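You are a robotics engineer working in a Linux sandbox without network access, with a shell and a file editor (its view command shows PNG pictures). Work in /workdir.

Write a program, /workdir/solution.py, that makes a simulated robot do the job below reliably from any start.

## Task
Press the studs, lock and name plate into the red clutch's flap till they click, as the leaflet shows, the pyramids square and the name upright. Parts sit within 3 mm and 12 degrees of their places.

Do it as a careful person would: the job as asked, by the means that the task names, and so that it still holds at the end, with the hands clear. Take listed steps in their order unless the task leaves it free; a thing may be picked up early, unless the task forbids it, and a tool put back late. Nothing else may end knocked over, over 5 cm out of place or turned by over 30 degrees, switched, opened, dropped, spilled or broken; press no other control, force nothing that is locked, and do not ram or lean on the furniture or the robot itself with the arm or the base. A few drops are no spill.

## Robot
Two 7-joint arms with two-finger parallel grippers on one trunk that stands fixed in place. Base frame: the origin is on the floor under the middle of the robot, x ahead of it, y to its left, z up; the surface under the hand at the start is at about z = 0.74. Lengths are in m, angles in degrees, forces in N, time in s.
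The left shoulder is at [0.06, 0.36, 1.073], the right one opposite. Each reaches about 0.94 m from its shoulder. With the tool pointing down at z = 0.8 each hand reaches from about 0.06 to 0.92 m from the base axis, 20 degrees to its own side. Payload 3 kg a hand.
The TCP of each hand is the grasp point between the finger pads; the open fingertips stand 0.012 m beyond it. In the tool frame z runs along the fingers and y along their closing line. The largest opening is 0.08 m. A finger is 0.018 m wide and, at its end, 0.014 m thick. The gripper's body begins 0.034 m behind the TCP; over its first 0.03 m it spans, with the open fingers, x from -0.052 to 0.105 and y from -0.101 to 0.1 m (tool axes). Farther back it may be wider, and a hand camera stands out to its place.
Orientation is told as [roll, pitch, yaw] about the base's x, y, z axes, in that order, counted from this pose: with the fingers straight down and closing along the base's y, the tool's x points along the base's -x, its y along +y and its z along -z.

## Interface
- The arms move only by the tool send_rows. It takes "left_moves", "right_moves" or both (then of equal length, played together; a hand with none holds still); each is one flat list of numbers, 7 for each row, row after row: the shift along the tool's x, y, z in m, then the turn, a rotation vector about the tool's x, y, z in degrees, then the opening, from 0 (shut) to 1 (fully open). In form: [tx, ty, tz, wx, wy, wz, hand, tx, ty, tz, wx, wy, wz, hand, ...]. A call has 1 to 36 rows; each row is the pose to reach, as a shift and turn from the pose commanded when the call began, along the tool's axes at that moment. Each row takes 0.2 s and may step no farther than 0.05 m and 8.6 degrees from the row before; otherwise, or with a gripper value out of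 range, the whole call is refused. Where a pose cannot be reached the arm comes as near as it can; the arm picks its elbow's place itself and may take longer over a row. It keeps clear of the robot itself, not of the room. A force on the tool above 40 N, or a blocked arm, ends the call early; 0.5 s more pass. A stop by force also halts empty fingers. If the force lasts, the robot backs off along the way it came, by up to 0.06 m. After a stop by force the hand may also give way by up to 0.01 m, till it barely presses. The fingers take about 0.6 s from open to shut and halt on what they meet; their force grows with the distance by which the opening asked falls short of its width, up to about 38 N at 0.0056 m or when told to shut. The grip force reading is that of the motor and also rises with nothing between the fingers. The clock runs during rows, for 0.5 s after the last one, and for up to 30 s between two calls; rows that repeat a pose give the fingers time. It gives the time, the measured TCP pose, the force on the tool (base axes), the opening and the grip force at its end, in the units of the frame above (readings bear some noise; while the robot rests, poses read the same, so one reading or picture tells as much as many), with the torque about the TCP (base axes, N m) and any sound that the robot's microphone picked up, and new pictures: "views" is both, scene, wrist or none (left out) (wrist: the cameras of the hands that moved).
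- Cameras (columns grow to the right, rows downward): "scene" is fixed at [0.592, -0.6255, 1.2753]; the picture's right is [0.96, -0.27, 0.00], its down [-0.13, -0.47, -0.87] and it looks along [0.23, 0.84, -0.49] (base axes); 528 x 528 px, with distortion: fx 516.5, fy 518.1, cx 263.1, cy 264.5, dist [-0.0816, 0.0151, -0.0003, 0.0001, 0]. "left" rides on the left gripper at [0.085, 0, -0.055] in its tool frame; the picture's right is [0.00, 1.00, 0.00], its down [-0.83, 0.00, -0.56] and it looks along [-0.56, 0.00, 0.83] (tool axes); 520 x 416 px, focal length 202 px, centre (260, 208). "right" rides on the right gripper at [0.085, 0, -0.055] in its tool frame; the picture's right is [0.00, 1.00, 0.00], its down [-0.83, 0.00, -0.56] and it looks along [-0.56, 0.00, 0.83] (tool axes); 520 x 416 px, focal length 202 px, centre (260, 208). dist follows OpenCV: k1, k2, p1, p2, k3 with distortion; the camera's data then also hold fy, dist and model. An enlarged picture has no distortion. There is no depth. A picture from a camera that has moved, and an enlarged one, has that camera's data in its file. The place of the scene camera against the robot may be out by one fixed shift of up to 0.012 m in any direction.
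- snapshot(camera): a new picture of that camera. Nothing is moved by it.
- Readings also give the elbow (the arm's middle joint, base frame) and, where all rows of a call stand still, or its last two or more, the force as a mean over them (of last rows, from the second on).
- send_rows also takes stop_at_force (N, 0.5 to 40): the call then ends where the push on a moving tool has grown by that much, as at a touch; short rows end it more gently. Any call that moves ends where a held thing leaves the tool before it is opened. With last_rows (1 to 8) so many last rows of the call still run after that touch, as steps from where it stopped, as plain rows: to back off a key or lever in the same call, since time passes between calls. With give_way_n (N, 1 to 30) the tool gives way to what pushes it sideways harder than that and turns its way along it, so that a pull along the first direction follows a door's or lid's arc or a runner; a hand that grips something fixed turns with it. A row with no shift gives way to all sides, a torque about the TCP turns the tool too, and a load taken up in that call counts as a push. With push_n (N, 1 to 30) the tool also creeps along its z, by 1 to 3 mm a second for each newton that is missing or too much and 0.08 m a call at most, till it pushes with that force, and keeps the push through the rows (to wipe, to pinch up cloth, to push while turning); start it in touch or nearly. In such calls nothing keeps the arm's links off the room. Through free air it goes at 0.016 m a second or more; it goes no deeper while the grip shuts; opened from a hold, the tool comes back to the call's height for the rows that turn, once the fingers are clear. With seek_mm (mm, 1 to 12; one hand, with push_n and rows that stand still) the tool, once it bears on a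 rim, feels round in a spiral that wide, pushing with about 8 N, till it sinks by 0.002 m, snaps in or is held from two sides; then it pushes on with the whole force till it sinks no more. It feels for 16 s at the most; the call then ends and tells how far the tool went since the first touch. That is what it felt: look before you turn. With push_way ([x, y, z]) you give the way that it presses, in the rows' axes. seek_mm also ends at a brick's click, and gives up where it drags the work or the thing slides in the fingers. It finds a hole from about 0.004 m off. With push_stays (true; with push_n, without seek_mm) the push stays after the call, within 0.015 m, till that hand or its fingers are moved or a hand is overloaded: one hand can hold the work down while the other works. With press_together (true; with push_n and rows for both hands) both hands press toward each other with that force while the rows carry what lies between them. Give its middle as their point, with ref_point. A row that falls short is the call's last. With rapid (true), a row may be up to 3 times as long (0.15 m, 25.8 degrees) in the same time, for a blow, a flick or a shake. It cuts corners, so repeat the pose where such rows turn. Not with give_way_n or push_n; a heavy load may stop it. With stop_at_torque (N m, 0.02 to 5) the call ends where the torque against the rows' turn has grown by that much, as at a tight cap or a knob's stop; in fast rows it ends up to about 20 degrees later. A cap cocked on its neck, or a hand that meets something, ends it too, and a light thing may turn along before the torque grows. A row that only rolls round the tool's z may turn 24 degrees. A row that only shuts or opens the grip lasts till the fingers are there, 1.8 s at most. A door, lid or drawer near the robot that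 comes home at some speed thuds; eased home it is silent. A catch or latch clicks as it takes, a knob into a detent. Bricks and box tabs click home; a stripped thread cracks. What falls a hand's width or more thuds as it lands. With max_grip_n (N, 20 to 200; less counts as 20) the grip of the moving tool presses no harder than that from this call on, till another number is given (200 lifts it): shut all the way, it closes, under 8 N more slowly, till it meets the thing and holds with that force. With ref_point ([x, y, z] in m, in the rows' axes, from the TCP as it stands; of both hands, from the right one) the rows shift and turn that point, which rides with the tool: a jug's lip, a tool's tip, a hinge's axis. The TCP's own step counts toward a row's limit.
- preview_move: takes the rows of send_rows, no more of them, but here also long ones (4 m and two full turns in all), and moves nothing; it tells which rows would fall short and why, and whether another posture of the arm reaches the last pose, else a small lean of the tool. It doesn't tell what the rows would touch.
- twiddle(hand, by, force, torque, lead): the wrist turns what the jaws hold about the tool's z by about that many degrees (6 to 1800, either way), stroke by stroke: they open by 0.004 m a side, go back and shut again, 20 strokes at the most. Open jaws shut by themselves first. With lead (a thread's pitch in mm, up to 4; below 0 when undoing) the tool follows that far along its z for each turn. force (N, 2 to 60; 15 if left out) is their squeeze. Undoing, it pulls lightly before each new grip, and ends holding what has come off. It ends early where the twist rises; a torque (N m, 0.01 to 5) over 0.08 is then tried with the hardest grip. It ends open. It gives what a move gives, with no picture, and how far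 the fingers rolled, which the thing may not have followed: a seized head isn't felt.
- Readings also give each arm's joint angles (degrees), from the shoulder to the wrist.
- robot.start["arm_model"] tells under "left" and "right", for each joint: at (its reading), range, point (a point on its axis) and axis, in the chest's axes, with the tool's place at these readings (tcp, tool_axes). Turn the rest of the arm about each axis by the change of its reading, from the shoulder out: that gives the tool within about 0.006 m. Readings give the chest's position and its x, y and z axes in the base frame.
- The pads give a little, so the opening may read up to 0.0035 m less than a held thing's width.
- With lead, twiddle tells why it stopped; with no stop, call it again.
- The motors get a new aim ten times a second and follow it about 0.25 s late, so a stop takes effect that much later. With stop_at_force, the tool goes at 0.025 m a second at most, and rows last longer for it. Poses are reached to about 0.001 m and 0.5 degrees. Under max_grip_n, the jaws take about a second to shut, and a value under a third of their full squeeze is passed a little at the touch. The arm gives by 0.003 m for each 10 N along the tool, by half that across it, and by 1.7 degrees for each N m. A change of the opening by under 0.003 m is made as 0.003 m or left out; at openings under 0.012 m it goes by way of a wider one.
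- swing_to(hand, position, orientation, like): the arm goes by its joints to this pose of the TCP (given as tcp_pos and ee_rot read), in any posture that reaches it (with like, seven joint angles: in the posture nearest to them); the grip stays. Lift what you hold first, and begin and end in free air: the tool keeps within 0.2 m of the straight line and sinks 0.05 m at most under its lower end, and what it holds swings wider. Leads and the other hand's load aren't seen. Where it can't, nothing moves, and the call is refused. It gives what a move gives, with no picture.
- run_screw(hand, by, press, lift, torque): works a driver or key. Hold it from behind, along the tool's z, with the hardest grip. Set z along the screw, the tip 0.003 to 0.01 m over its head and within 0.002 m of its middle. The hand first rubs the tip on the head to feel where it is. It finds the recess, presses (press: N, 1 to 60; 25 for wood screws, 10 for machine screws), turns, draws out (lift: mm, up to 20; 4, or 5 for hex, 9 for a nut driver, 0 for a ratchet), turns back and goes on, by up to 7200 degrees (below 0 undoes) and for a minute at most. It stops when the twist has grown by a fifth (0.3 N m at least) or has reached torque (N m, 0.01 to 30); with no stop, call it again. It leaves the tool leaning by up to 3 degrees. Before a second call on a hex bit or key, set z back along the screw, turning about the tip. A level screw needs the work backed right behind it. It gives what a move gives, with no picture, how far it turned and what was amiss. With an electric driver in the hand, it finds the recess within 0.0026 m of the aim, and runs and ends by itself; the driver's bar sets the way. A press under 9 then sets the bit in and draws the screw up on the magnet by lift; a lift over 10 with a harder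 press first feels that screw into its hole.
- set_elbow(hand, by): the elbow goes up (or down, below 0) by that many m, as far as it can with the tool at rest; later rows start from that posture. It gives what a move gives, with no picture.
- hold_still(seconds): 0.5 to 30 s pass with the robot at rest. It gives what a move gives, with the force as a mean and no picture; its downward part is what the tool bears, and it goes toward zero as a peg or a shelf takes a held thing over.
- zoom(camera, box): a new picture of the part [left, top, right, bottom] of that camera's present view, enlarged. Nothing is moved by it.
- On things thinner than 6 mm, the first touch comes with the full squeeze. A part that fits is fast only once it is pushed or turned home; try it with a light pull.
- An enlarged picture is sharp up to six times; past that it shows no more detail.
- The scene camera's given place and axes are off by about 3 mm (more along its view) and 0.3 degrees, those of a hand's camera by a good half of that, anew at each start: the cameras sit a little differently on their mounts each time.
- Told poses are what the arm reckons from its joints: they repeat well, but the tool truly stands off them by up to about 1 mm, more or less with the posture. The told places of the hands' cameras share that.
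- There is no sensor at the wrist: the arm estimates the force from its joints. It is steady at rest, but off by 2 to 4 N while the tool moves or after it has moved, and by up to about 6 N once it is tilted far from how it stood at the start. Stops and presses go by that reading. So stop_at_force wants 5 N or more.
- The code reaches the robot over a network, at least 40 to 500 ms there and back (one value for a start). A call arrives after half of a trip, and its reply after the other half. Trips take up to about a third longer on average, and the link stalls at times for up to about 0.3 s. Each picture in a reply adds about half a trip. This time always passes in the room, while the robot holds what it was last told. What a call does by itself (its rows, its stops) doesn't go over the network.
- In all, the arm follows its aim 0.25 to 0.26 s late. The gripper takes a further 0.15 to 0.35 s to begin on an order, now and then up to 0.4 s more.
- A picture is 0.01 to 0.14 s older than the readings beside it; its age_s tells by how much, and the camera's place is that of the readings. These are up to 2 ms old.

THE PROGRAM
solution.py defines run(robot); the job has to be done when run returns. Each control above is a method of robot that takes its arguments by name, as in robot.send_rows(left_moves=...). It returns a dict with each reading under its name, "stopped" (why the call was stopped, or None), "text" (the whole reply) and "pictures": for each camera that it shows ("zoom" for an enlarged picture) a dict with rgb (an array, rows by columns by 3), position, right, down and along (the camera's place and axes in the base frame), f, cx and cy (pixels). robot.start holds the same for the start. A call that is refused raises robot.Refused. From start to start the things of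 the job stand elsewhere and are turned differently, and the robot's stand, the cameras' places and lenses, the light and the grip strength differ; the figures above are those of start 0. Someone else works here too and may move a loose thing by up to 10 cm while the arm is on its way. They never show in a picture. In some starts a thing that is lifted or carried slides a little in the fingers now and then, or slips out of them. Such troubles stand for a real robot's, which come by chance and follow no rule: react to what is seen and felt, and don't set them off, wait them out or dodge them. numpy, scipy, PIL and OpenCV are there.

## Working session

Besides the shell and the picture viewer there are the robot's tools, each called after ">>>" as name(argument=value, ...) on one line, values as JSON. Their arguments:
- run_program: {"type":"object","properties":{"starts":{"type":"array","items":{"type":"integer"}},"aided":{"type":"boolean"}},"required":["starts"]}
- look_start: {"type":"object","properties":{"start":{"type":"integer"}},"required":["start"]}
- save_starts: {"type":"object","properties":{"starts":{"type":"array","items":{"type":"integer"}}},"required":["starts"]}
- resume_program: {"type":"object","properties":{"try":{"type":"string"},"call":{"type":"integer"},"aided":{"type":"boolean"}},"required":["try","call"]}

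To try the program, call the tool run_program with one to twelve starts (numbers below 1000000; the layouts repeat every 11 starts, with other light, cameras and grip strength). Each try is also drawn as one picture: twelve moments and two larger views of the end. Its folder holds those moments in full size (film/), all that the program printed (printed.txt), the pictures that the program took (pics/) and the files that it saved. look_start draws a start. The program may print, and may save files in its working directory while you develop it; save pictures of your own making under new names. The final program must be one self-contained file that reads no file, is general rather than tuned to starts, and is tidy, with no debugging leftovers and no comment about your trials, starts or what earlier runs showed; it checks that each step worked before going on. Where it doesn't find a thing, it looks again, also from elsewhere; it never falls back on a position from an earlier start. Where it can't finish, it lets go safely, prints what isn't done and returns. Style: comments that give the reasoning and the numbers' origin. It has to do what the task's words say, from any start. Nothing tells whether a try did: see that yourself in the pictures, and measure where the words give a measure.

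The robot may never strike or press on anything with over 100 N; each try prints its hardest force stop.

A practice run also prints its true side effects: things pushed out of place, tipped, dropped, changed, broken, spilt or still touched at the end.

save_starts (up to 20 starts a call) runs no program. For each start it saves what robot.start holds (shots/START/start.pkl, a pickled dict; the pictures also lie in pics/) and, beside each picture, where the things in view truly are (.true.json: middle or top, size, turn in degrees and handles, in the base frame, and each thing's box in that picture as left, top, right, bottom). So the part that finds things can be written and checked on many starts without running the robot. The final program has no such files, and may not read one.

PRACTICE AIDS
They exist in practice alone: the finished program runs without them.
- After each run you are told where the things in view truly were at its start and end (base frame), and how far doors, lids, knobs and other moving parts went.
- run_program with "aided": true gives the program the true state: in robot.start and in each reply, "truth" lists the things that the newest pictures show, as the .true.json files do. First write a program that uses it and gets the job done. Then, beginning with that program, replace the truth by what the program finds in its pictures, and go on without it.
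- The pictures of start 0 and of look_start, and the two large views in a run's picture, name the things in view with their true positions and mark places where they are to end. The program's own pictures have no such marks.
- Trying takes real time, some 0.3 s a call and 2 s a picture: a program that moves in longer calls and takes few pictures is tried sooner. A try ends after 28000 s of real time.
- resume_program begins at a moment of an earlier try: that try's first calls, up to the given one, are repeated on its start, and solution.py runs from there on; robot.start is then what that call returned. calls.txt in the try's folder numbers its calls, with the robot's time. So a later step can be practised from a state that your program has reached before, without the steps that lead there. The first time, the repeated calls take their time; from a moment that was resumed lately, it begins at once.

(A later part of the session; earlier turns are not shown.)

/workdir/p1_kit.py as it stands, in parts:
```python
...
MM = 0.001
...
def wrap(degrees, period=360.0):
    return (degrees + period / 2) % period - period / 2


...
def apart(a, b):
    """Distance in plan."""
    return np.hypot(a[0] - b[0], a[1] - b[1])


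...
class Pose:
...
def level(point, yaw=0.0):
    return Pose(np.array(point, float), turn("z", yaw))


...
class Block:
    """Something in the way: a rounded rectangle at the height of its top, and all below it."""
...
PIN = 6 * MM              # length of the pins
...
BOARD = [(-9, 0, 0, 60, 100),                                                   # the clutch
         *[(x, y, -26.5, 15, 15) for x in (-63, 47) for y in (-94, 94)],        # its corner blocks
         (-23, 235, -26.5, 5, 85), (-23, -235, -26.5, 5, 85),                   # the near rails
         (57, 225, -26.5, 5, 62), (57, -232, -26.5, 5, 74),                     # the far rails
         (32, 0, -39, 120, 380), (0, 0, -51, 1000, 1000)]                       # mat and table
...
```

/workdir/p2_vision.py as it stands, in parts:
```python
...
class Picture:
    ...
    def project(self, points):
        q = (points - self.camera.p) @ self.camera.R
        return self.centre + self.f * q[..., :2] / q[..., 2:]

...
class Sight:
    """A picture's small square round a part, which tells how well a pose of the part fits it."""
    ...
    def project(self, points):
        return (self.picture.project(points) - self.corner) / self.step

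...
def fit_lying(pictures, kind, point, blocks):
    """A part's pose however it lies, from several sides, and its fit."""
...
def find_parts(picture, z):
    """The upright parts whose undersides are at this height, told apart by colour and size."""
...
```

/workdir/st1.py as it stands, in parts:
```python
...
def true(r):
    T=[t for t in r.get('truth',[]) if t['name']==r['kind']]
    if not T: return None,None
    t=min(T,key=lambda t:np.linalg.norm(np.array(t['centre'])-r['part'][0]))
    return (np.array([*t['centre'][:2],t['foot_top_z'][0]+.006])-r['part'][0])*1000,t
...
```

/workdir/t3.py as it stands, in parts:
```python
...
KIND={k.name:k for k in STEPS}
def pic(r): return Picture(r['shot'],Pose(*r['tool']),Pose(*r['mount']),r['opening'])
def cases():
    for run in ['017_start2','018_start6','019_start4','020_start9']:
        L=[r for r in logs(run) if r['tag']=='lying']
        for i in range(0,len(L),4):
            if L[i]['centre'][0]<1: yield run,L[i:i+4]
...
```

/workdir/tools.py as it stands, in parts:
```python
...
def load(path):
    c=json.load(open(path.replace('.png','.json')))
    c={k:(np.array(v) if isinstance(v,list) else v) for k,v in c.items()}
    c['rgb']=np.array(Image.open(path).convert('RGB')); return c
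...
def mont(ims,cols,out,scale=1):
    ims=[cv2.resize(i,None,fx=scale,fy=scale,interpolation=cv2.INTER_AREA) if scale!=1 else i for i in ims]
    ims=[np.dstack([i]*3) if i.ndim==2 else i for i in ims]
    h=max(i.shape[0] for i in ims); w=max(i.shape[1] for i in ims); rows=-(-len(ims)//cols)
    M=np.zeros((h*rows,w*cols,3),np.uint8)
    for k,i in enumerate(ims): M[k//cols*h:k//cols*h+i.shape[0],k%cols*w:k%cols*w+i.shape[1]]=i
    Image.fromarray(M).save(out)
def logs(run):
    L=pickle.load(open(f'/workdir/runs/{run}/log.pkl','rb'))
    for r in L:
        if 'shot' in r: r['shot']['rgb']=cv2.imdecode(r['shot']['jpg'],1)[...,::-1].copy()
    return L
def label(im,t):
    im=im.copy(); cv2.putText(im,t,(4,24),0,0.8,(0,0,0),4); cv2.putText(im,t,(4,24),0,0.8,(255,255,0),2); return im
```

```bash
cd /workdir && cat exp9.py && cat exp7.py && cat t3.py t4.py && cat t6.py && cat tools.py
```

```text
def run(robot):
    robot = watched(robot); job = Job(robot)
    job.survey(); job.find_flap(); job.touch_flap()
    for hand in job.hands: job.park(hand)
    for hand in job.hands:
        s = hand.side
        note("table", hand.look())
        spot = np.array([0.56, s * 0.33, TABLE])
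        hand.gap = 0.014
        for heading, tilt in [(0, 0), (0, 40), (0, 50), (0, 60), (0, 70), (0, 80), (0, 0), (90, 0), (90, -25), (90, -32), (90, -40), (90, -50), (90, 0), (90, 55), (90, 0), (180, 0), (180, -30), (180, 30), (180, 0), (250, 0), (250, 50), (250, -30), (250, 0), (180, 0), (90, 0), (0, 0)]:
            R = lean(s * heading, tilt)
            try:
                hand.glide(Pose(spot + 0.075 * UP, R))
                j = robot.last[hand.name + "_joint angles"]
                if tilt or heading == 0:
                    hit = hand.feel(Pose(spot + 0.005 * UP, R), TOUCH, 4 * MM)
                    say(hand.name, heading, tilt, hit, "h", round((hand.tool.p[2] - TABLE) * 1000, 1), j)
                    hand.glide(Pose(spot + 0.075 * UP, R))
                else:
                    say(hand.name, heading, tilt, j)
            except Trouble as t:
                say(hand.name, heading, tilt, t); hand.aim = hand.tool
        job.park(hand)
        for goal in (Pose(np.array([0.8, s * 0.2, 0.8]), lean(0, 20)), Pose(np.array([0.9, s * 0.1, 0.8]), lean(0, 0)), Pose(np.array([0.7, s * 0.2, 0.8]), lean(-s * 90, 0))):
            change = hand.aim.inverse() * goal
            r = robot.preview_move(**{hand.name + "_moves": [float(v) for v in [*change.p, *Rotation.from_matrix(change.R).as_rotvec(degrees=True), 0.5]]})
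            say({k: v for k, v in r.items() if k != "pictures"})
    say(robot.start["arm_model"]["left"])
    robot.save()


def run(robot):
    robot = watched(robot); job = Job(robot)
    job.survey(); job.find_flap(); job.touch_flap(); job.find_loose_parts()
    rng = np.random.default_rng(int(abs(job.flap.p[0])*1e7) % 1000)
    for part in sorted(job.parts, key=lambda p: apart(p.pose.p, job.flap.p)):
        hand = job.hands[0 if part.pose.p[1] > job.flap.p[1] else 1]
        try:
            job.take(part, Leg(hand, 20, 0, 0, None, 0))
            hand.glide(Pose(np.r_[hand.aim.p[:2], job.flap.p[2] + CRUISE], hand.aim.R))
            goal = job.flap([rng.uniform(-.03, .01), hand.side * rng.uniform(0, .06), CRUISE])
            f = rng.choice([0.02, 0.1, 0.3, 0.6, 1.0])
            hand.glide(Pose(hand.aim.p + f * (goal - hand.aim.p), hand.aim.R))
            at = hand.tool.p
            hand.grip(hand.opening + 0.012)
            pic = hand.look()
            note("drop", pic, kind=part.kind, at=at * 1000)
        except Trouble as t:
            say(t); hand.aim = hand.tool; hand.grip(0.07); hand.glide(hand.aim.moved(0.05 * UP))
    for y in (0.3, 0.17, 0, -0.17, -0.3):
        for x in (-0.03, 0.03):
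            note("view", job.view(job.flap([x, y, -0.03 if y else 0])))
    for hand in job.hands:
        job.park(hand)
    robot.save()
exec(open('p1_kit.py').read()); exec(open('p2_vision.py').read())
from tools import *
KIND={k.name:k for k in STEPS}
def pic(r): return Picture(r['shot'],Pose(*r['tool']),Pose(*r['mount']),r['opening'])
def cases():
    for run in ['017_start2','018_start6','019_start4','020_start9']:
        L=[r for r in logs(run) if r['tag']=='lying']
        for i in range(0,len(L),4):
            if L[i]['centre'][0]<1: yield run,L[i:i+4]
if __name__=='__main__':
    for colour in ('gold','silver','black'):
        ims=[]
        for run,rs in cases():
            k=KIND[rs[0]['kind']]
            if k.colour!=colour or (rs[0]['tilt']==0 and len(ims)>8): continue
            for r in rs:
                p=pic(r); R,G,B=p.rgb.transpose(2,0,1)+3
                c=(slice(100,316),slice(152,368))
                if colour=='gold': f=np.clip(np.log(G/B)/1.4,0,1)
                elif colour=='silver': f=np.clip(1-np.log((p.rgb.max(2)+3)/(p.rgb.min(2)+3))/0.7,0,1)
                else: f=np.clip(1-p.rgb.max(2)/np.median(p.rgb.max(2)),0,1)
                ims+=[np.clip((r['shot']['rgb'][c]/255.)**0.7*255,0,255).astype(np.uint8),(f[c]*255).astype(np.uint8)]
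        mont(ims[:144],16,f'v/m_{colour}.png',0.55)
exec(open('t3.py').read().split("if __name__")[0]); exec(open('stray.py').read())
import sys,time
from multiprocessing import Pool
np.set_printoptions(precision=1,suppress=True,linewidth=200)
def boxmid(kind):
    return np.array([0,0,(kind.height-PIN)/2])
def one(a):
    run,rs=a; kind=KIND[rs[0]['kind']]; c=rs[0]['centre']; flap=Pose(*rs[0]['flap'])
    others=[t for r in rs for t in r['truth'] if t['name'] in KIND and np.linalg.norm(np.array(t['centre'])-c)>0.002]
    def hidden(picture,pixels):
        h=np.zeros(pixels.shape[:2],bool)
        for z in np.arange(c[2]-0.005,0.791,0.003):
            q=flap.inverse()(picture.on_level(pixels,z))
            h|=(abs(q[...,0]+0.009)<0.061)&(abs(q[...,1])<0.101)&(c[2]<0.785)
        for t in others:
            if t['name']==kind.name or KIND[t['name']].colour==kind.colour:
                o=np.array(t['centre']); h|=np.linalg.norm(pixels-picture.project(o),axis=-1)<picture.scale(o)*0.010
        return h
    t0=time.time()
    rng=np.random.default_rng(0)
    pose,q,sights=fit_lying([pic(r) for r in rs],kind,c+rng.uniform(-2,2,3)*MM,hidden)
    tilt=np.degrees(np.arccos(pose.R[2,2]))
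    line=f"{run} {kind.name:12s} true tilt {rs[0]['tilt']:4d} yaw {rs[0]['yaw']:5.0f} | tilt {tilt:6.1f} yaw {wrap(pose.yaw):6.1f} err {(pose(boxmid(kind))-c)*1000} q {q} t {time.time()-t0:.1f}"
    ims=[]
    for s in sights:
        im=np.clip((s.rgb/255)**.7*255,0,255).astype(np.uint8); k=240/s.size
        im=cv2.resize(im,None,fx=k,fy=k,interpolation=cv2.INTER_CUBIC)[:240,:240].copy()
        for solid in kind.solids: cv2.polylines(im,[cv2.convexHull((16*((s.project(pose(solid.points))+.5)*k-.5)).astype(np.int32))],True,(0,255,255),1,cv2.LINE_AA,4)
        ims.append(im)
    return line,ims
if __name__=='__main__':
    cv2.setNumThreads(1)
    A=[(run,rs) for run,rs in cases() if any(rs[0]['kind'].startswith(x) for x in sys.argv[1:])]
    A.sort(key=lambda a:(a[1][0]['kind'],a[1][0]['tilt']))
    R=Pool(2).map(one,A)
    for l,_ in R: print(l)
    mont([i for _,ims in R for i in ims],12,'v/fit.png',0.65)
import numpy as np,pickle
from scipy.spatial.transform import Rotation as Ro
from scipy.optimize import least_squares
M=pickle.load(open('shots/0/start.pkl','rb'))['arm_model']['left']
at=np.array(M['at']);pt=np.array(M['point']);ax=np.array(M['axis']);ax/=np.linalg.norm(ax,axis=1)[:,None]
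def fk(q):
    p=np.array(M['tcp']);R=np.array(M['tool_axes']).T
    for i in range(6,-1,-1):
        r=Ro.from_rotvec(ax[i]*np.radians(q[i]-at[i])).as_matrix();p=pt[i]+r@(p-pt[i]);R=r@R
    return p+[0,0,1.0729],R
def lean(h,t): return Ro.from_euler('z',h,degrees=True).as_matrix()@Ro.from_euler('y',-t,degrees=True).as_matrix()@np.diag([1.,-1,-1])
if __name__=='__main__':
  for z in (.76,.84,.93):
    for r in (.45,.5,.55,.6,.65,.7,.75,.8):
        out=[]
        for t in (0,20,34,50):
            def e(x):
                p,R=fk([0,x[0],0,x[1],0,x[2],-180]);return np.r_[(p-[.06+r,.36,z])[[0,2]]*100,(R[:,2]-lean(0,t)[:,2])[[0,2]]*20]
            s=least_squares(e,[30,110,40]);out.append(round(s.x[2]) if s.cost<.01 else None)
        print(z,r,out)
import json, numpy as np, cv2
from PIL import Image
def load(path):
    c=json.load(open(path.replace('.png','.json')))
    c={k:(np.array(v) if isinstance(v,list) else v) for k,v in c.items()}
    c['rgb']=np.array(Image.open(path).convert('RGB')); return c
def onplane(c,uv,z):
    uv=np.asarray(uv,float)
    d=c['along']+((uv[...,:1]-c['cx'])*c['right']+(uv[...,1:]-c['cy'])*c['down'])/c['f']
    return c['position']+d*((z-c['position'][2])/d[...,2:])
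import pickle
def data(s): return pickle.load(open(f'/workdir/runs/009_start{s}/data.pkl','rb'))
def mont(ims,cols,out,scale=1):
    ims=[cv2.resize(i,None,fx=scale,fy=scale,interpolation=cv2.INTER_AREA) if scale!=1 else i for i in ims]
    ims=[np.dstack([i]*3) if i.ndim==2 else i for i in ims]
    h=max(i.shape[0] for i in ims); w=max(i.shape[1] for i in ims); rows=-(-len(ims)//cols)
    M=np.zeros((h*rows,w*cols,3),np.uint8)
    for k,i in enumerate(ims): M[k//cols*h:k//cols*h+i.shape[0],k%cols*w:k%cols*w+i.shape[1]]=i
    Image.fromarray(M).save(out)
def logs(run):
    L=pickle.load(open(f'/workdir/runs/{run}/log.pkl','rb'))
    for r in L:
        if 'shot' in r: r['shot']['rgb']=cv2.imdecode(r['shot']['jpg'],1)[...,::-1].copy()
    return L
def label(im,t):
    im=im.copy(); cv2.putText(im,t,(4,24),0,0.8,(0,0,0),4); cv2.putText(im,t,(4,24),0,0.8,(255,255,0),2); return im
```

View /workdir/start0/pics/000_scene.png

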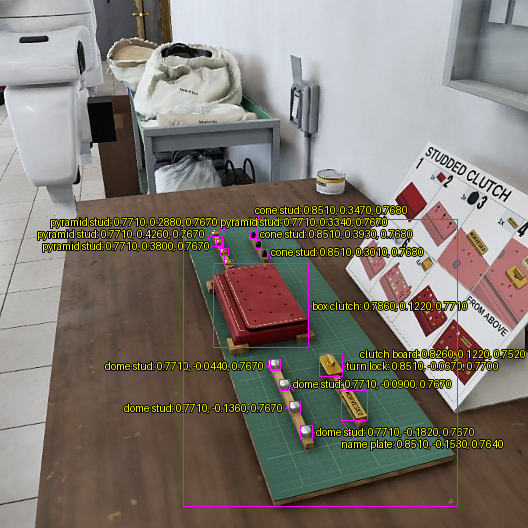

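```bash
cd /workdir && ls shots shots/0 shots/0/pics && python3 -c "
from tools import *
import json,glob
ims=[]
for s in range(11):
    ims.append(label(np.array(Image.open(glob.glob(f'shots/{s}/pics/*scene.png')[0]).convert('RGB')),str(s)))
    T={}
    for f in glob.glob(f'shots/{s}/pics/*.true.json'):
        j=json.load(open(f))
        for t in (j if isinstance(j,list) else j.get('things',j)):
            if t['name'] not in ('cone stud','dome stud','pyramid stud','name plate','turn lock'): T[t['name']]=(t.get('centre'),t.get('size'))
    print(s,T)
mont(ims,4,'v/all.png',0.7)
"
```

```text
shots:
0
1
10
2
3
4
5
6
7
8
9

shots/0:
pics
start.pkl

shots/0/pics:
000_left.json
000_left.png
000_left.true.json
000_right.json
000_right.png
000_right.true.json
000_scene.json
000_scene.png
000_scene.true.json
0 {'box clutch': ([0.786, 0.122, 0.771], [0.2, 0.12, 0.039]), 'clutch board': ([0.826, 0.122, 0.752], [0.76, 0.24, 0.024])}
1 {'box clutch': ([0.786, 0.122, 0.771], [0.2, 0.12, 0.039])}
2 {}
3 {'box clutch': ([0.786, -0.028, 0.771], [0.2, 0.12, 0.039])}
4 {'box clutch': ([0.786, -0.028, 0.771], [0.2, 0.12, 0.039]), 'clutch board': ([0.826, -0.028, 0.752], [0.76, 0.24, 0.024])}
5 {'box clutch': ([0.786, 0.022, 0.771], [0.2, 0.12, 0.039])}
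6 {}
7 {'box clutch': ([0.786, 0.022, 0.771], [0.2, 0.12, 0.039])}
8 {'box clutch': ([0.786, 0.022, 0.771], [0.2, 0.12, 0.039])}
9 {'box clutch': ([0.786, 0.022, 0.771], [0.2, 0.12, 0.039])}
10 {}
```

View /workdir/v/all.png

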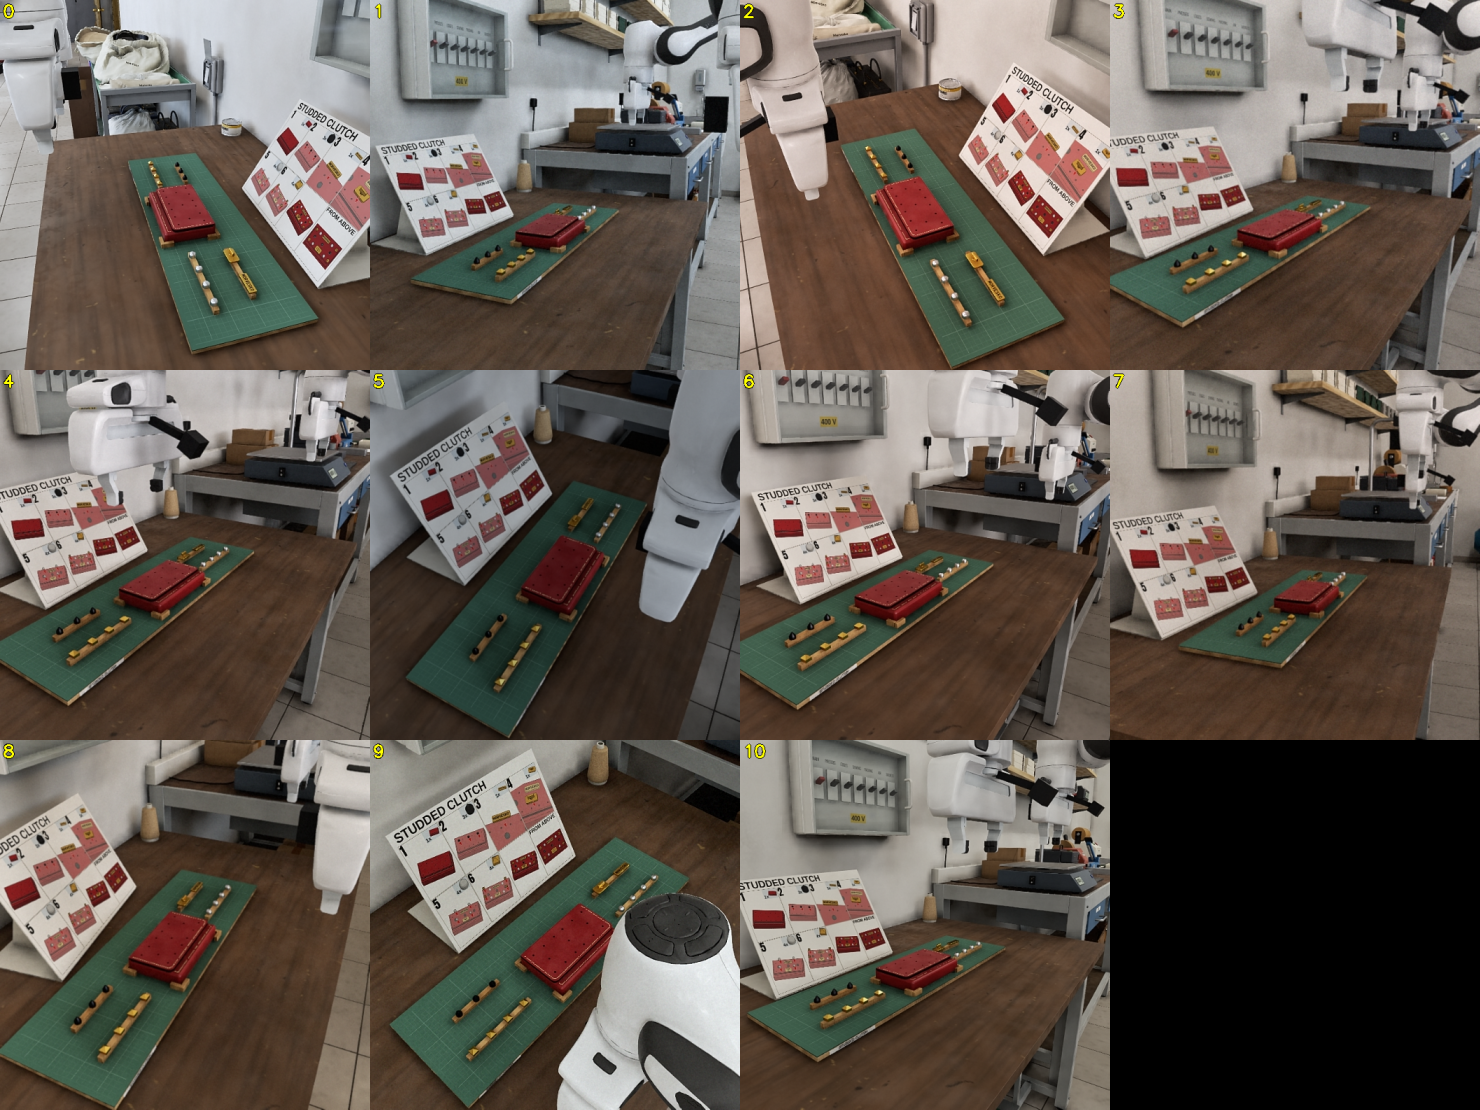

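```bash
cd /workdir && cat > t8.py <<'EOF'
exec(open('t3.py').read().split("if __name__")[0])
import glob,time
from multiprocessing import Pool
np.set_printoptions(precision=1,suppress=True,linewidth=200)
def one(run):
    out=[]
    for r in logs(run):
        if r['tag']!='rails': continue
        t0=time.time()
        F=find_parts(pic(r),0.7643)
        line=f"{run} {time.time()-t0:.1f}s"
        for part,fit in F:
            T=[t for t in r['truth'] if t['name']==part.kind.name]
            t=min(T,key=lambda t:apart(t['centre'],part.pose.p)) if T else None
            e=apart(t['centre'],part.pose.p)*1000 if t else 999
            line+=f" | {part.kind.name[:4]} {fit:.1f} e{e:.1f} y{wrap(part.pose.yaw):.0f}"
        out.append(line)
    return out
if __name__=='__main__':
    cv2.setNumThreads(1)
    for o in Pool(2).map(one,[p.split('/')[-1] for p in sorted(glob.glob('runs/011_start*'))]): print('\n'.join(o))
EOF
python3 t8.py
cat > t4.py <<'EOF'
exec(open('t3.py').read().split("if __name__")[0])
import sys,time
from multiprocessing import Pool
np.set_printoptions(precision=1,suppress=True,linewidth=200)
def boxmid(kind):
    return np.array([0,0,(kind.height-PIN)/2])
def one(a):
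    run,rs=a; kind=KIND[rs[0]['kind']]; c=np.array(rs[0]['centre']); flap=Pose(*rs[0]['flap'])
    others={tuple(t['centre']):t for r in rs for t in r['truth'] if t['name'] in KIND and np.linalg.norm(np.array(t['centre'])-c)>0.002}.values()
    blocks=[Block(flap*level(np.array(b[:3])*MM),np.array(b[3:])*MM) for b in BOARD]
    blocks+=[Block(level([*t['centre'][:2],t['foot_top_z'][1]]),(0.009,0.009),0.009) for t in others if apart(t['centre'],c)>0.016]
    t0=time.time()
    rng=np.random.default_rng(0)
    P=[pic(r) for r in rs]
    pose,q=fit_lying(P,kind,c+rng.uniform(-2,2,3)*MM,blocks)
    tilt=np.degrees(np.arccos(pose.R[2,2]))
    line=f"{run} {kind.name:12s} true tilt {rs[0]['tilt']:4d} yaw {rs[0]['yaw']:5.0f} | tilt {tilt:6.1f} yaw {wrap(pose.yaw):6.1f} err {(pose(boxmid(kind))-c)*1000} q {q:.2f} t {time.time()-t0:.1f}"
    ims=[]
    for p in P:
        s=Sight(p,kind,c,blocks)
        im=np.clip((s.rgb/255)**.7*255,0,255).astype(np.uint8); k=240/s.size
        im=cv2.resize(im,None,fx=k,fy=k,interpolation=cv2.INTER_CUBIC)[:240,:240].copy()
        for solid in kind.solids: cv2.polylines(im,[cv2.convexHull((16*((s.project(pose(solid.points))+.5)*k-.5)).astype(np.int32))],True,(0,255,255),1,cv2.LINE_AA,4)
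        ims.append(im)
    return line,ims
if __name__=='__main__':
    cv2.setNumThreads(1)
    A=[(run,rs) for run,rs in cases() if any(rs[0]['kind'].startswith(x) for x in sys.argv[1:])]
    A.sort(key=lambda a:(a[1][0]['kind'],a[1][0]['tilt']))
    R=Pool(2).map(one,A)
    for l,_ in R: print(l)
    mont([i for _,ims in R for i in ims],12,'v/fit.png',0.65)
EOF
OMP_NUM_THREADS=1 python3 t4.py c d p n t
```

```text
011_start0 0.8s | cone 0.8 e0.7 y0 | cone 0.8 e0.3 y0 | cone 0.9 e0.3 y0 | pyra 2.0 e0.9 y0 | pyra 2.1 e0.6 y0 | pyra 2.2 e1.0 y-0 | pyra 1.9 e0.5 y1
011_start0 0.7s | name 2.7 e0.3 y-0 | turn 2.8 e0.3 y1 | dome 0.7 e0.3 y0 | dome 0.7 e0.9 y0 | dome 0.6 e0.4 y0 | dome 0.7 e0.3 y0
011_start1 0.8s | cone 0.9 e0.7 y0 | cone 0.7 e0.8 y0 | cone 0.8 e0.5 y0 | pyra 2.1 e0.1 y-0 | pyra 2.1 e0.2 y-1 | pyra 2.0 e0.4 y-0 | pyra 2.0 e0.4 y0
011_start1 0.7s | name 2.9 e0.7 y-0 | turn 3.1 e0.6 y-0 | dome 0.6 e1.1 y0 | dome 0.7 e0.1 y0 | dome 0.6 e0.5 y0 | dome 0.6 e0.3 y0
011_start10 0.7s | cone 0.8 e2.5 y0 | cone 0.8 e1.6 y0 | pyra 2.2 e1.4 y-0 | pyra 2.2 e1.2 y0 | pyra 2.1 e1.6 y0 | pyra 2.2 e1.7 y0
011_start10 0.7s | name 2.7 e0.7 y0 | turn 2.8 e0.7 y0 | dome 0.7 e0.4 y0 | dome 0.7 e1.3 y0 | dome 0.7 e1.4 y0 | dome 0.7 e1.6 y0
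011_start11 0.7s | cone 0.8 e0.7 y0 | cone 0.9 e0.7 y0 | cone 0.9 e1.4 y0 | pyra 2.0 e0.5 y0 | pyra 1.8 e0.7 y0 | pyra 1.8 e0.9 y0 | pyra 2.2 e0.3 y0
011_start11 0.7s | name 2.7 e2.2 y1 | turn 2.8 e1.7 y0 | dome 0.6 e2.3 y0 | dome 0.7 e2.5 y0 | dome 0.7 e1.8 y0 | dome 0.7 e1.5 y0
011_start12 0.7s | cone 0.8 e0.6 y0 | cone 0.8 e0.7 y0 | pyra 2.2 e1.1 y-1 | pyra 2.1 e0.9 y-0 | pyra 1.8 e0.9 y-0 | pyra 2.2 e1.2 y-1
011_start12 0.7s | name 2.9 e1.1 y0 | turn 3.1 e0.9 y1 | dome 0.6 e0.6 y0 | dome 0.6 e0.2 y0 | dome 0.6 e1.2 y0 | dome 0.7 e0.6 y0
011_start12 0.6s | cone 0.7 e0.4 y0 | cone 0.9 e0.7 y0 | cone 0.8 e0.3 y0 | pyra 2.3 e0.5 y-1 | pyra 2.2 e0.3 y-0 | pyra 2.2 e0.1 y-0
011_start12 0.6s | name 2.9 e1.0 y0 | dome 0.6 e0.3 y0 | dome 0.6 e0.9 y0 | dome 0.6 e0.3 y0
011_start14 0.7s | cone 0.8 e0.4 y0 | cone 0.9 e0.5 y0 | cone 0.8 e0.2 y0 | pyra 2.1 e0.6 y-1 | pyra 2.1 e0.5 y0 | pyra 2.1 e0.6 y0 | pyra 1.8 e0.8 y1
011_start14 0.7s | name 2.8 e1.7 y0 | turn 3.1 e2.0 y0 | dome 0.7 e1.4 y0 | dome 0.6 e1.3 y0 | dome 0.6 e1.3 y0 | dome 0.7 e1.3 y0
011_start4 0.7s | cone 0.8 e0.6 y0 | cone 1.0 e0.4 y0 | cone 0.9 e0.5 y0 | pyra 2.2 e0.6 y-0 | pyra 2.1 e0.4 y-0 | pyra 2.1 e0.6 y0 | pyra 1.8 e1.0 y0
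011_start4 0.7s | name 2.7 e1.0 y-0 | turn 3.0 e0.9 y0 | dome 0.7 e1.0 y0 | dome 0.6 e1.0 y0 | dome 0.7 e0.7 y0 | dome 0.7 e1.2 y0
011_start5 0.8s | cone 0.7 e0.6 y0 | cone 0.8 e0.6 y0 | cone 0.8 e0.9 y0 | pyra 2.0 e0.8 y-0 | pyra 1.6 e1.0 y-0 | pyra 1.6 e1.2 y2 | pyra 2.2 e0.5 y-2
011_start5 0.7s | name 2.8 e0.0 y-0 | turn 2.8 e0.9 y-0 | dome 0.7 e0.8 y0 | dome 0.7 e0.9 y0 | dome 0.6 e0.5 y0 | dome 0.7 e1.0 y0
011_start6 0.9s | cone 0.7 e0.2 y0 | cone 0.8 e0.6 y0 | cone 0.8 e0.6 y0 | pyra 1.9 e0.1 y-0 | pyra 1.6 e0.1 y-0 | pyra 1.7 e0.3 y-0 | pyra 1.8 e0.5 y1
011_start6 0.7s | name 2.7 e1.5 y-1 | turn 2.8 e1.0 y-1 | dome 0.7 e0.4 y0 | dome 0.6 e0.5 y0 | dome 0.7 e0.5 y0 | dome 0.7 e0.6 y0
011_start7 0.8s | cone 0.9 e0.9 y0 | cone 0.8 e0.5 y0 | cone 0.8 e0.2 y0 | pyra 2.3 e0.6 y0 | pyra 2.2 e0.4 y0 | pyra 2.2 e0.7 y0 | pyra 2.2 e0.9 y1
011_start7 0.6s | name 2.9 e0.6 y0 | turn 2.8 e1.5 y-0 | dome 0.7 e0.7 y0 | dome 0.7 e0.7 y0 | dome 0.7 e1.4 y0 | dome 0.6 e1.8 y0
011_start8 0.9s | cone 0.8 e1.0 y0 | cone 0.8 e0.6 y0 | cone 0.7 e0.7 y0 | pyra 2.3 e1.0 y-1 | pyra 2.2 e0.8 y-0 | pyra 2.0 e0.7 y-0 | pyra 1.8 e0.6 y2
011_start8 0.6s | name 2.9 e1.9 y0 | turn 2.9 e2.0 y-1 | dome 0.6 e2.3 y0 | dome 0.6 e1.9 y0 | dome 0.6 e2.2 y0 | dome 0.6 e2.2 y0
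011_start9 0.8s | cone 0.9 e0.5 y0 | cone 0.9 e0.1 y0 | cone 0.7 e0.4 y0 | pyra 2.2 e0.6 y-0 | pyra 2.2 e0.4 y-1 | pyra 2.1 e0.5 y-0 | pyra 2.3 e0.8 y0
011_start9 0.6s | name 2.9 e1.1 y-0 | turn 3.1 e0.9 y0 | dome 0.6 e1.2 y0 | dome 0.6 e0.6 y0 | dome 0.6 e0.7 y0 | dome 0.6 e1.3 y0
017_start2 cone stud    true tilt    0 yaw   -90 | tilt    0.0 yaw  132.0 err [0.6 1.1 0.2] q 0.90 t 8.9
018_start6 cone stud    true tilt    0 yaw   -90 | tilt    0.0 yaw   -0.0 err [-0.1 -0.1 -0.3] q 1.24 t 8.7
020_start9 cone stud    true tilt    0 yaw   -90 | tilt    0.0 yaw  132.0 err [0.3 0.3 0.4] q 0.85 t 8.7
017_start2 cone stud    true tilt   90 yaw   144 | tilt   88.3 yaw   55.0 err [0.3 1.3 0.6] q 0.76 t 8.7
018_start6 cone stud    true tilt   90 yaw    91 | tilt   87.5 yaw    1.8 err [0.3 0.4 0.4] q 0.96 t 8.8
017_start2 cone stud    true tilt  124 yaw   112 | tilt  120.4 yaw  172.0 err [0.7 0.7 1. ] q 0.50 t 8.8
018_start6 cone stud    true tilt  124 yaw    71 | tilt  122.9 yaw   97.1 err [0.4 0.6 0.3] q 0.84 t 9.1
019_start4 cone stud    true tilt  124 yaw   -16 | tilt  123.3 yaw   66.3 err [ 1.4 -1.1  0.9] q 0.82 t 9.0
019_start4 cone stud    true tilt  124 yaw   101 | tilt  123.6 yaw -158.8 err [0.2 0.5 0.1] q 0.90 t 9.3
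019_start4 cone stud    true tilt  124 yaw   -74 | tilt  123.2 yaw    8.9 err [-0.3  0.4  0.3] q 1.02 t 9.3
020_start9 cone stud    true tilt  124 yaw    68 | tilt  125.5 yaw  -85.6 err [0.5 0.2 1.1] q 1.15 t 8.8
020_start9 cone stud    true tilt  124 yaw   -93 | tilt  119.9 yaw  -69.7 err [ 0.1 -0.   0.9] q 1.12 t 8.9
017_start2 dome stud    true tilt    0 yaw   -90 | tilt    0.0 yaw  -23.9 err [0.5 0.6 0.6] q 0.66 t 8.6
017_start2 dome stud    true tilt    0 yaw   -92 | tilt    0.0 yaw  180.0 err [ 0.6  0.7 -0.1] q 0.63 t 9.2
018_start6 dome stud    true tilt    0 yaw   -37 | tilt    0.0 yaw  179.9 err [-0.1  0.3  0.3] q 0.73 t 9.2
018_start6 dome stud    true tilt    0 yaw   -90 | tilt    0.0 yaw  132.1 err [ 0.2 -0.3  0.3] q 0.78 t 8.9
019_start4 dome stud    true tilt    0 yaw   -90 | tilt    0.0 yaw   24.0 err [ 0.3 -0.5  0.5] q 0.74 t 9.3
019_start4 dome stud    true tilt    0 yaw   -90 | tilt    0.0 yaw  156.0 err [ 1.2 -1.5  0. ] q 0.68 t 9.8
019_start4 dome stud    true tilt    0 yaw   -90 | tilt    0.0 yaw -180.0 err [ 1.  -0.7  0.4] q 0.66 t 9.4
020_start9 dome stud    true tilt    0 yaw   -90 | tilt    0.0 yaw  180.0 err [ 1.   0.2 -0.2] q 0.69 t 9.1
020_start9 dome stud    true tilt    0 yaw   -90 | tilt    0.0 yaw   24.1 err [-0.1  0.7 -0.3] q 0.68 t 9.1
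018_start6 dome stud    true tilt   90 yaw    80 | tilt   90.8 yaw   -9.3 err [-0.2  0.5  0.7] q 0.70 t 9.1
018_start6 dome stud    true tilt   90 yaw    19 | tilt   89.9 yaw   88.8 err [ 0.1 -0.1  1.4] q 0.49 t 8.9
020_start9 dome stud    true tilt  136 yaw  -118 | tilt  135.9 yaw  179.5 err [ 0.4  0.8 -0. ] q 0.37 t 9.2
020_start9 dome stud    true tilt  161 yaw    33 | tilt  161.0 yaw -157.2 err [-0.1  0.7  0.7] q 0.48 t 9.0
017_start2 dome stud    true tilt  162 yaw    83 | tilt  162.6 yaw  -72.9 err [0.3 0.  0.7] q 0.87 t 9.0
019_start4 dome stud    true tilt  180 yaw   -91 | tilt  177.9 yaw  -48.0 err [ 1.  -0.7 -0.2] q 0.91 t 9.0
018_start6 name plate   true tilt    0 yaw   -90 | tilt    0.0 yaw   -0.0 err [ 0.5 -0.1  0.2] q 3.00 t 20.1
019_start4 name plate   true tilt    0 yaw   -90 | tilt    0.0 yaw   -0.2 err [ 0.3 -1.   0.6] q 2.90 t 21.9
020_start9 name plate   true tilt    0 yaw   -90 | tilt    0.0 yaw   -0.1 err [0.5 0.5 0. ] q 3.10 t 21.5
017_start2 name plate   true tilt   90 yaw   -80 | tilt   90.9 yaw   10.0 err [ 0.5 -0.   0.9] q 1.36 t 22.0
017_start2 pyramid stud true tilt    0 yaw   -90 | tilt    0.0 yaw    0.3 err [1. 1. 1.] q 2.26 t 9.6
017_start2 pyramid stud true tilt    0 yaw   -90 | tilt    0.0 yaw    0.1 err [-0.1  1.6  0.5] q 2.28 t 9.9
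019_start4 pyramid stud true tilt    0 yaw   -90 | tilt    0.0 yaw    0.1 err [-0.3  0.2  0.6] q 2.15 t 8.8
019_start4 pyramid stud true tilt    0 yaw   -90 | tilt    0.0 yaw    0.4 err [0.1 0.3 0.5] q 2.05 t 9.1
019_start4 pyramid stud true tilt    0 yaw   -90 | tilt    0.0 yaw   -0.3 err [0.1 0.3 0.3] q 2.29 t 9.4
020_start9 pyramid stud true tilt    0 yaw   -91 | tilt    0.0 yaw    0.2 err [0.5 0.2 0.9] q 2.27 t 9.7
020_start9 pyramid stud true tilt    0 yaw   -90 | tilt    0.0 yaw   -0.0 err [ 0.6 -0.1  0.7] q 2.26 t 9.1
020_start9 pyramid stud true tilt    0 yaw   -90 | tilt    0.0 yaw   -0.1 err [ 1.  -0.2  0.6] q 2.30 t 9.7
017_start2 pyramid stud true tilt   43 yaw   -95 | tilt   40.6 yaw   86.6 err [0.6 1.3 0.7] q 1.89 t 9.7
018_start6 pyramid stud true tilt   43 yaw   -79 | tilt   42.6 yaw   11.6 err [0.4 0.2 2. ] q 1.38 t 9.5
018_start6 pyramid stud true tilt   43 yaw   -94 | tilt   40.2 yaw   86.5 err [ 0.1 -0.1  1.3] q 1.88 t 9.4
018_start6 pyramid stud true tilt   43 yaw   -85 | tilt   43.0 yaw -175.3 err [0.7 0.3 0.6] q 1.27 t 9.8
018_start6 pyramid stud true tilt   44 yaw   -90 | tilt   44.7 yaw  -89.8 err [ 0.3 -0.   1.4] q 2.02 t 8.2
019_start4 pyramid stud true tilt  136 yaw   -90 | tilt   41.8 yaw -178.6 err [0.  0.  0.7] q 1.76 t 8.3
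017_start2 pyramid stud true tilt  137 yaw   103 | tilt  137.0 yaw  104.0 err [ 0.   1.3 -0.7] q 1.60 t 7.9
020_start9 pyramid stud true tilt  137 yaw    90 | tilt  137.1 yaw   91.0 err [ 0.7 -0.6  0.8] q 1.71 t 10.1
017_start2 turn lock    true tilt    0 yaw   -90 | tilt    0.0 yaw -179.9 err [0.7 0.4 0.9] q 3.40 t 19.1
018_start6 turn lock    true tilt    0 yaw   -90 | tilt    0.0 yaw   -0.1 err [0.7 0.5 0.6] q 3.27 t 18.0
020_start9 turn lock    true tilt   27 yaw   -90 | tilt   28.5 yaw    0.1 err [ 0.1  0.1 -0.3] q 2.85 t 19.6
019_start4 turn lock    true tilt  180 yaw    90 | tilt    0.0 yaw  179.5 err [ 1.2 -1.   6.4] q 3.19 t 18.7/workdir/t4.py:21: RuntimeWarning: invalid value encountered in power
  im=np.clip((s.rgb/255)**.7*255,0,255).astype(np.uint8); k=240/s.size
/workdir/t4.py:21: RuntimeWarning: invalid value encountered in cast
  im=np.clip((s.rgb/255)**.7*255,0,255).astype(np.uint8); k=240/s.size
/workdir/t4.py:21: RuntimeWarning: invalid value encountered in power
  im=np.clip((s.rgb/255)**.7*255,0,255).astype(np.uint8); k=240/s.size
/workdir/t4.py:21: RuntimeWarning: invalid value encountered in cast
  im=np.clip((s.rgb/255)**.7*255,0,255).astype(np.uint8); k=240/s.size
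```

```bash
cd /workdir && cat > t9.py <<'EOF'
exec(open('t3.py').read().split("if __name__")[0])
ims=[]
for run,rs in cases():
    if run=='019_start4' and rs[0]['tilt'] in (136,180) and not rs[0]['kind'].startswith('dome'):
        print(rs[0]['kind'],rs[0]['centre'])
        for r in rs: ims.append(cv2.resize(r['shot']['rgb'][70:346,122:398],None,fx=1.4,fy=1.4))
mont(ims,4,'v/two.png')
EOF
python3 t9.py; cat stray.py | head -120
```

```text
turn lock [ 0.798 -0.158  0.763]
pyramid stud [0.839 0.137 0.759]
from scipy.spatial import ConvexHull
import os
E = lambda k, d: float(os.environ.get(k, d))

class Solid:
    def __init__(self, *rings):
        hull = ConvexHull(np.vstack(rings))
        self.points, self.faces, self.normals = hull.points, hull.simplices, hull.equations[:, :3]
        self.planes = np.unique(hull.equations.round(5), axis=0)
        rows = []
        for face, others in enumerate(hull.neighbors):
            for corner, other in enumerate(others):
                if face < other and self.normals[face] @ self.normals[other] < 0.9999:
                    a, b = self.points[np.delete(self.faces[face], corner)]
                    n = int(np.ceil(np.linalg.norm(b - a) / (1.5 * MM)))
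                    rows += [(a + (b - a) * (k + 0.5) / n, (b - a) / n, self.normals[face], self.normals[other]) for k in range(n)]
        self.at, self.along, self.n1, self.n2 = np.array(rows).transpose(1, 0, 2)
        self.sharp = (self.n1 * self.n2).sum(1) < 0.87

    def hides(self, points, eye):
        rate = self.planes[:, :3] @ eye
        t = -(points @ self.planes[:, :3].T + self.planes[:, 3]) / np.where(abs(rate) < 1e-6, 1e-6, rate)
        return t[:, rate > -1e-6].min(1) > np.maximum(t[:, rate <= -1e-6].max(1), 0.2 * MM)

def pins(kind):
    return [Solid(ring(1.5, 0)[::4] + [0, y, 0], ring(1.5, -4)[::4] + [0, y, 0], ring(0.8, -6)[::4] + [0, y, 0]) for y in kind.pins]

CONE.solids = pins(CONE) + [Solid(CONE.face[::2])]
DOME.solids = pins(DOME) + [Solid(DOME.face[::2])]
sq = lambda h, z: np.array([[x * h, y * h, z] for x in (-1, 1) for y in (-1, 1)]) * MM
PYRAMID.solids = pins(PYRAMID) + [Solid(sq(7, 0), sq(7, 5), sq(1.2, 11))]
NAME.solids = pins(NAME) + [Solid(slab(8, 26, 2, 0), slab(8, 26, 2, 5))]
LOCK.solids = pins(LOCK) + [Solid(slab(12, 21, 5, 0), slab(12, 21, 5, 5)), Solid(slab(2.5, 10.5, 1, 8)[::2], slab(2.5, 10.5, 1, 17)[::2])]
for s in sum((k.solids[:len(k.pins)] for k in STEPS), []): s.sharp[:] = False


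def likeness(picture, colour):
    r, g, b = picture.rgb.transpose(2, 0, 1) + 3
    most, least = picture.rgb.max(2) + 3, picture.rgb.min(2) + 3
    usual = np.median(most)
    ramp = lambda x, lo, hi: np.clip((x - lo) / (hi - lo), 0, 1)
    if colour == "gold":
        return ramp(g / b, 1.7, 2.2)
    if colour == "black":
        return ramp(most / usual, 0.6, 0.4) * ramp((most - least) / most, 0.42, 0.28)
    return ramp(least / most, 0.62, 0.8) * ramp(least / usual, 0.5, 0.9)


GRAIN = 0.3 * MM
PAD = 24
class Sight:
    def __init__(self, picture, kind, middle, hidden=None):
        self.picture, self.kind = picture, kind
        self.size = int((2.6 * max(kind.half[1], 12 * MM) + 16 * MM) / GRAIN)
        self.step = picture.scale(middle) * GRAIN
        self.corner = picture.project(middle) - self.step * self.size / 2
        pixels = self.corner + self.step * np.moveaxis(np.mgrid[:self.size, :self.size][::-1], 0, -1)
        self.counts = picture.sample(picture.clear, pixels)
        if hidden: self.counts *= ~hidden(picture, pixels)
        like = picture.sample(likeness(picture, kind.colour), pixels).astype(np.float32)
        if kind is NAME: like = cv2.morphologyEx(like, cv2.MORPH_CLOSE, disc(2.5 * MM / GRAIN))
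        self.like = like
        self.gain, self.loss = like * self.counts, (1 - like) * self.counts
        self.rgb = np.dstack([picture.sample(picture.rgb[..., k], pixels) for k in range(3)])
        tone = cv2.GaussianBlur(np.log(self.rgb + 8), (0, 0), E("BL", 1.0))
        dy, dx = np.gradient(tone, axis=(0, 1))
        steps = np.array([np.linalg.norm(dx * np.cos(a) + dy * np.sin(a), axis=2) for a in np.arange(8) * np.pi / 8])
        steps = steps / (steps + E("C", 0.06))
        self.busy = (steps.max(0) * self.counts).astype(np.float32)
        self.edges = (steps - E("T", 0.7) * np.roll(steps, 4, 0) - E("B", 0.2)) * self.counts

    def project(self, points):
        return (self.picture.project(points) - self.corner) / self.step

    def lines(self, pose):
        eye = pose.inverse()(self.picture.camera.p)
        eye /= np.linalg.norm(eye)
        at, along = [], []
        for solid in self.kind.solids:
            a, b = solid.n1 @ eye > 0, solid.n2 @ eye > 0
            k = np.flatnonzero((a != b) | (a & solid.sharp))
            for other in self.kind.solids:
                if other is not solid:
                    k = k[~other.hides(solid.at[k], eye)]
            at.append(solid.at[k]); along.append(solid.along[k])
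        at, along = np.vstack(at), np.vstack(along)
        pixels = self.project(pose(at))
        along = self.project(pose(at + along)) - pixels
        return pixels, (np.round(np.arctan2(along[:, 1], along[:, 0]) / np.pi * 8).astype(int) + 4) % 8, np.linalg.norm(along, axis=1)

    def draw(self, pose):
        image = np.zeros((self.size, self.size), np.uint8)
        ray = pose.p - self.picture.camera.p
        ray /= np.linalg.norm(ray)
        for solid in self.kind.solids:
            pixels = (16 * self.project(pose(solid.points))).astype(np.int32)
            normals = solid.normals @ pose.R.T
            facing = normals @ ray
            lit = (facing < 0) & (ray[2] - 2 * facing * normals[:, 2] > SKY[self.kind.colour])
            cv2.fillConvexPoly(image, cv2.convexHull(pixels), 1, shift=4)
            if lit.any():
                cv2.fillConvexPoly(image, cv2.convexHull(pixels[solid.faces[lit].ravel()]), 2, shift=4)
        under = np.zeros((self.size, self.size), np.float32)
        if ray @ pose.R[:, 2] > 0:
            cv2.fillConvexPoly(under, (16 * self.project(pose(slab(*(np.array([*self.kind.half, self.kind.corner]) / MM - 1.5).clip(0.1), 0)))).astype(np.int32), 1, shift=4)
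            for solid in self.kind.solids[:len(self.kind.pins)]:
                cv2.fillConvexPoly(under, cv2.convexHull((16 * self.project(pose(solid.points + (solid.points - solid.points.mean(0)) * [.6, .6, .2]))).astype(np.int32)), 0, shift=4)
        return (image > 0).astype(np.float32), DUE[self.kind.colour][image], under

    def score(self, pose):
        inside, due, under = self.draw(pose)
        pixels, way, length = self.lines(pose)
        return W[self.kind.colour] * ((inside * self.gain).sum() - (due * self.loss).sum()) - WU * (under * self.busy).sum() + map_coordinates(self.edges, [way, pixels[:, 1], pixels[:, 0]], order=1) @ length

    def scores(self, pose, shifts):
        inside, due, under = self.draw(pose)
        out = W[self.kind.colour] * sum(cv2.matchTemplate(a, b[PAD:-PAD, PAD:-PAD], cv2.TM_CCORR) for a, b in ((self.gain, inside), (-self.loss, due), (-WU / W[self.kind.colour] * self.busy, under)))
        pixels, way, length = self.lines(pose)
        windows = np.lib.stride_tricks.sliding_window_view(self.edges, out.shape, (1, 2))
        x, y = (pixels.round().astype(int) - PAD).clip(0, windows.shape[1] - 1).T
```

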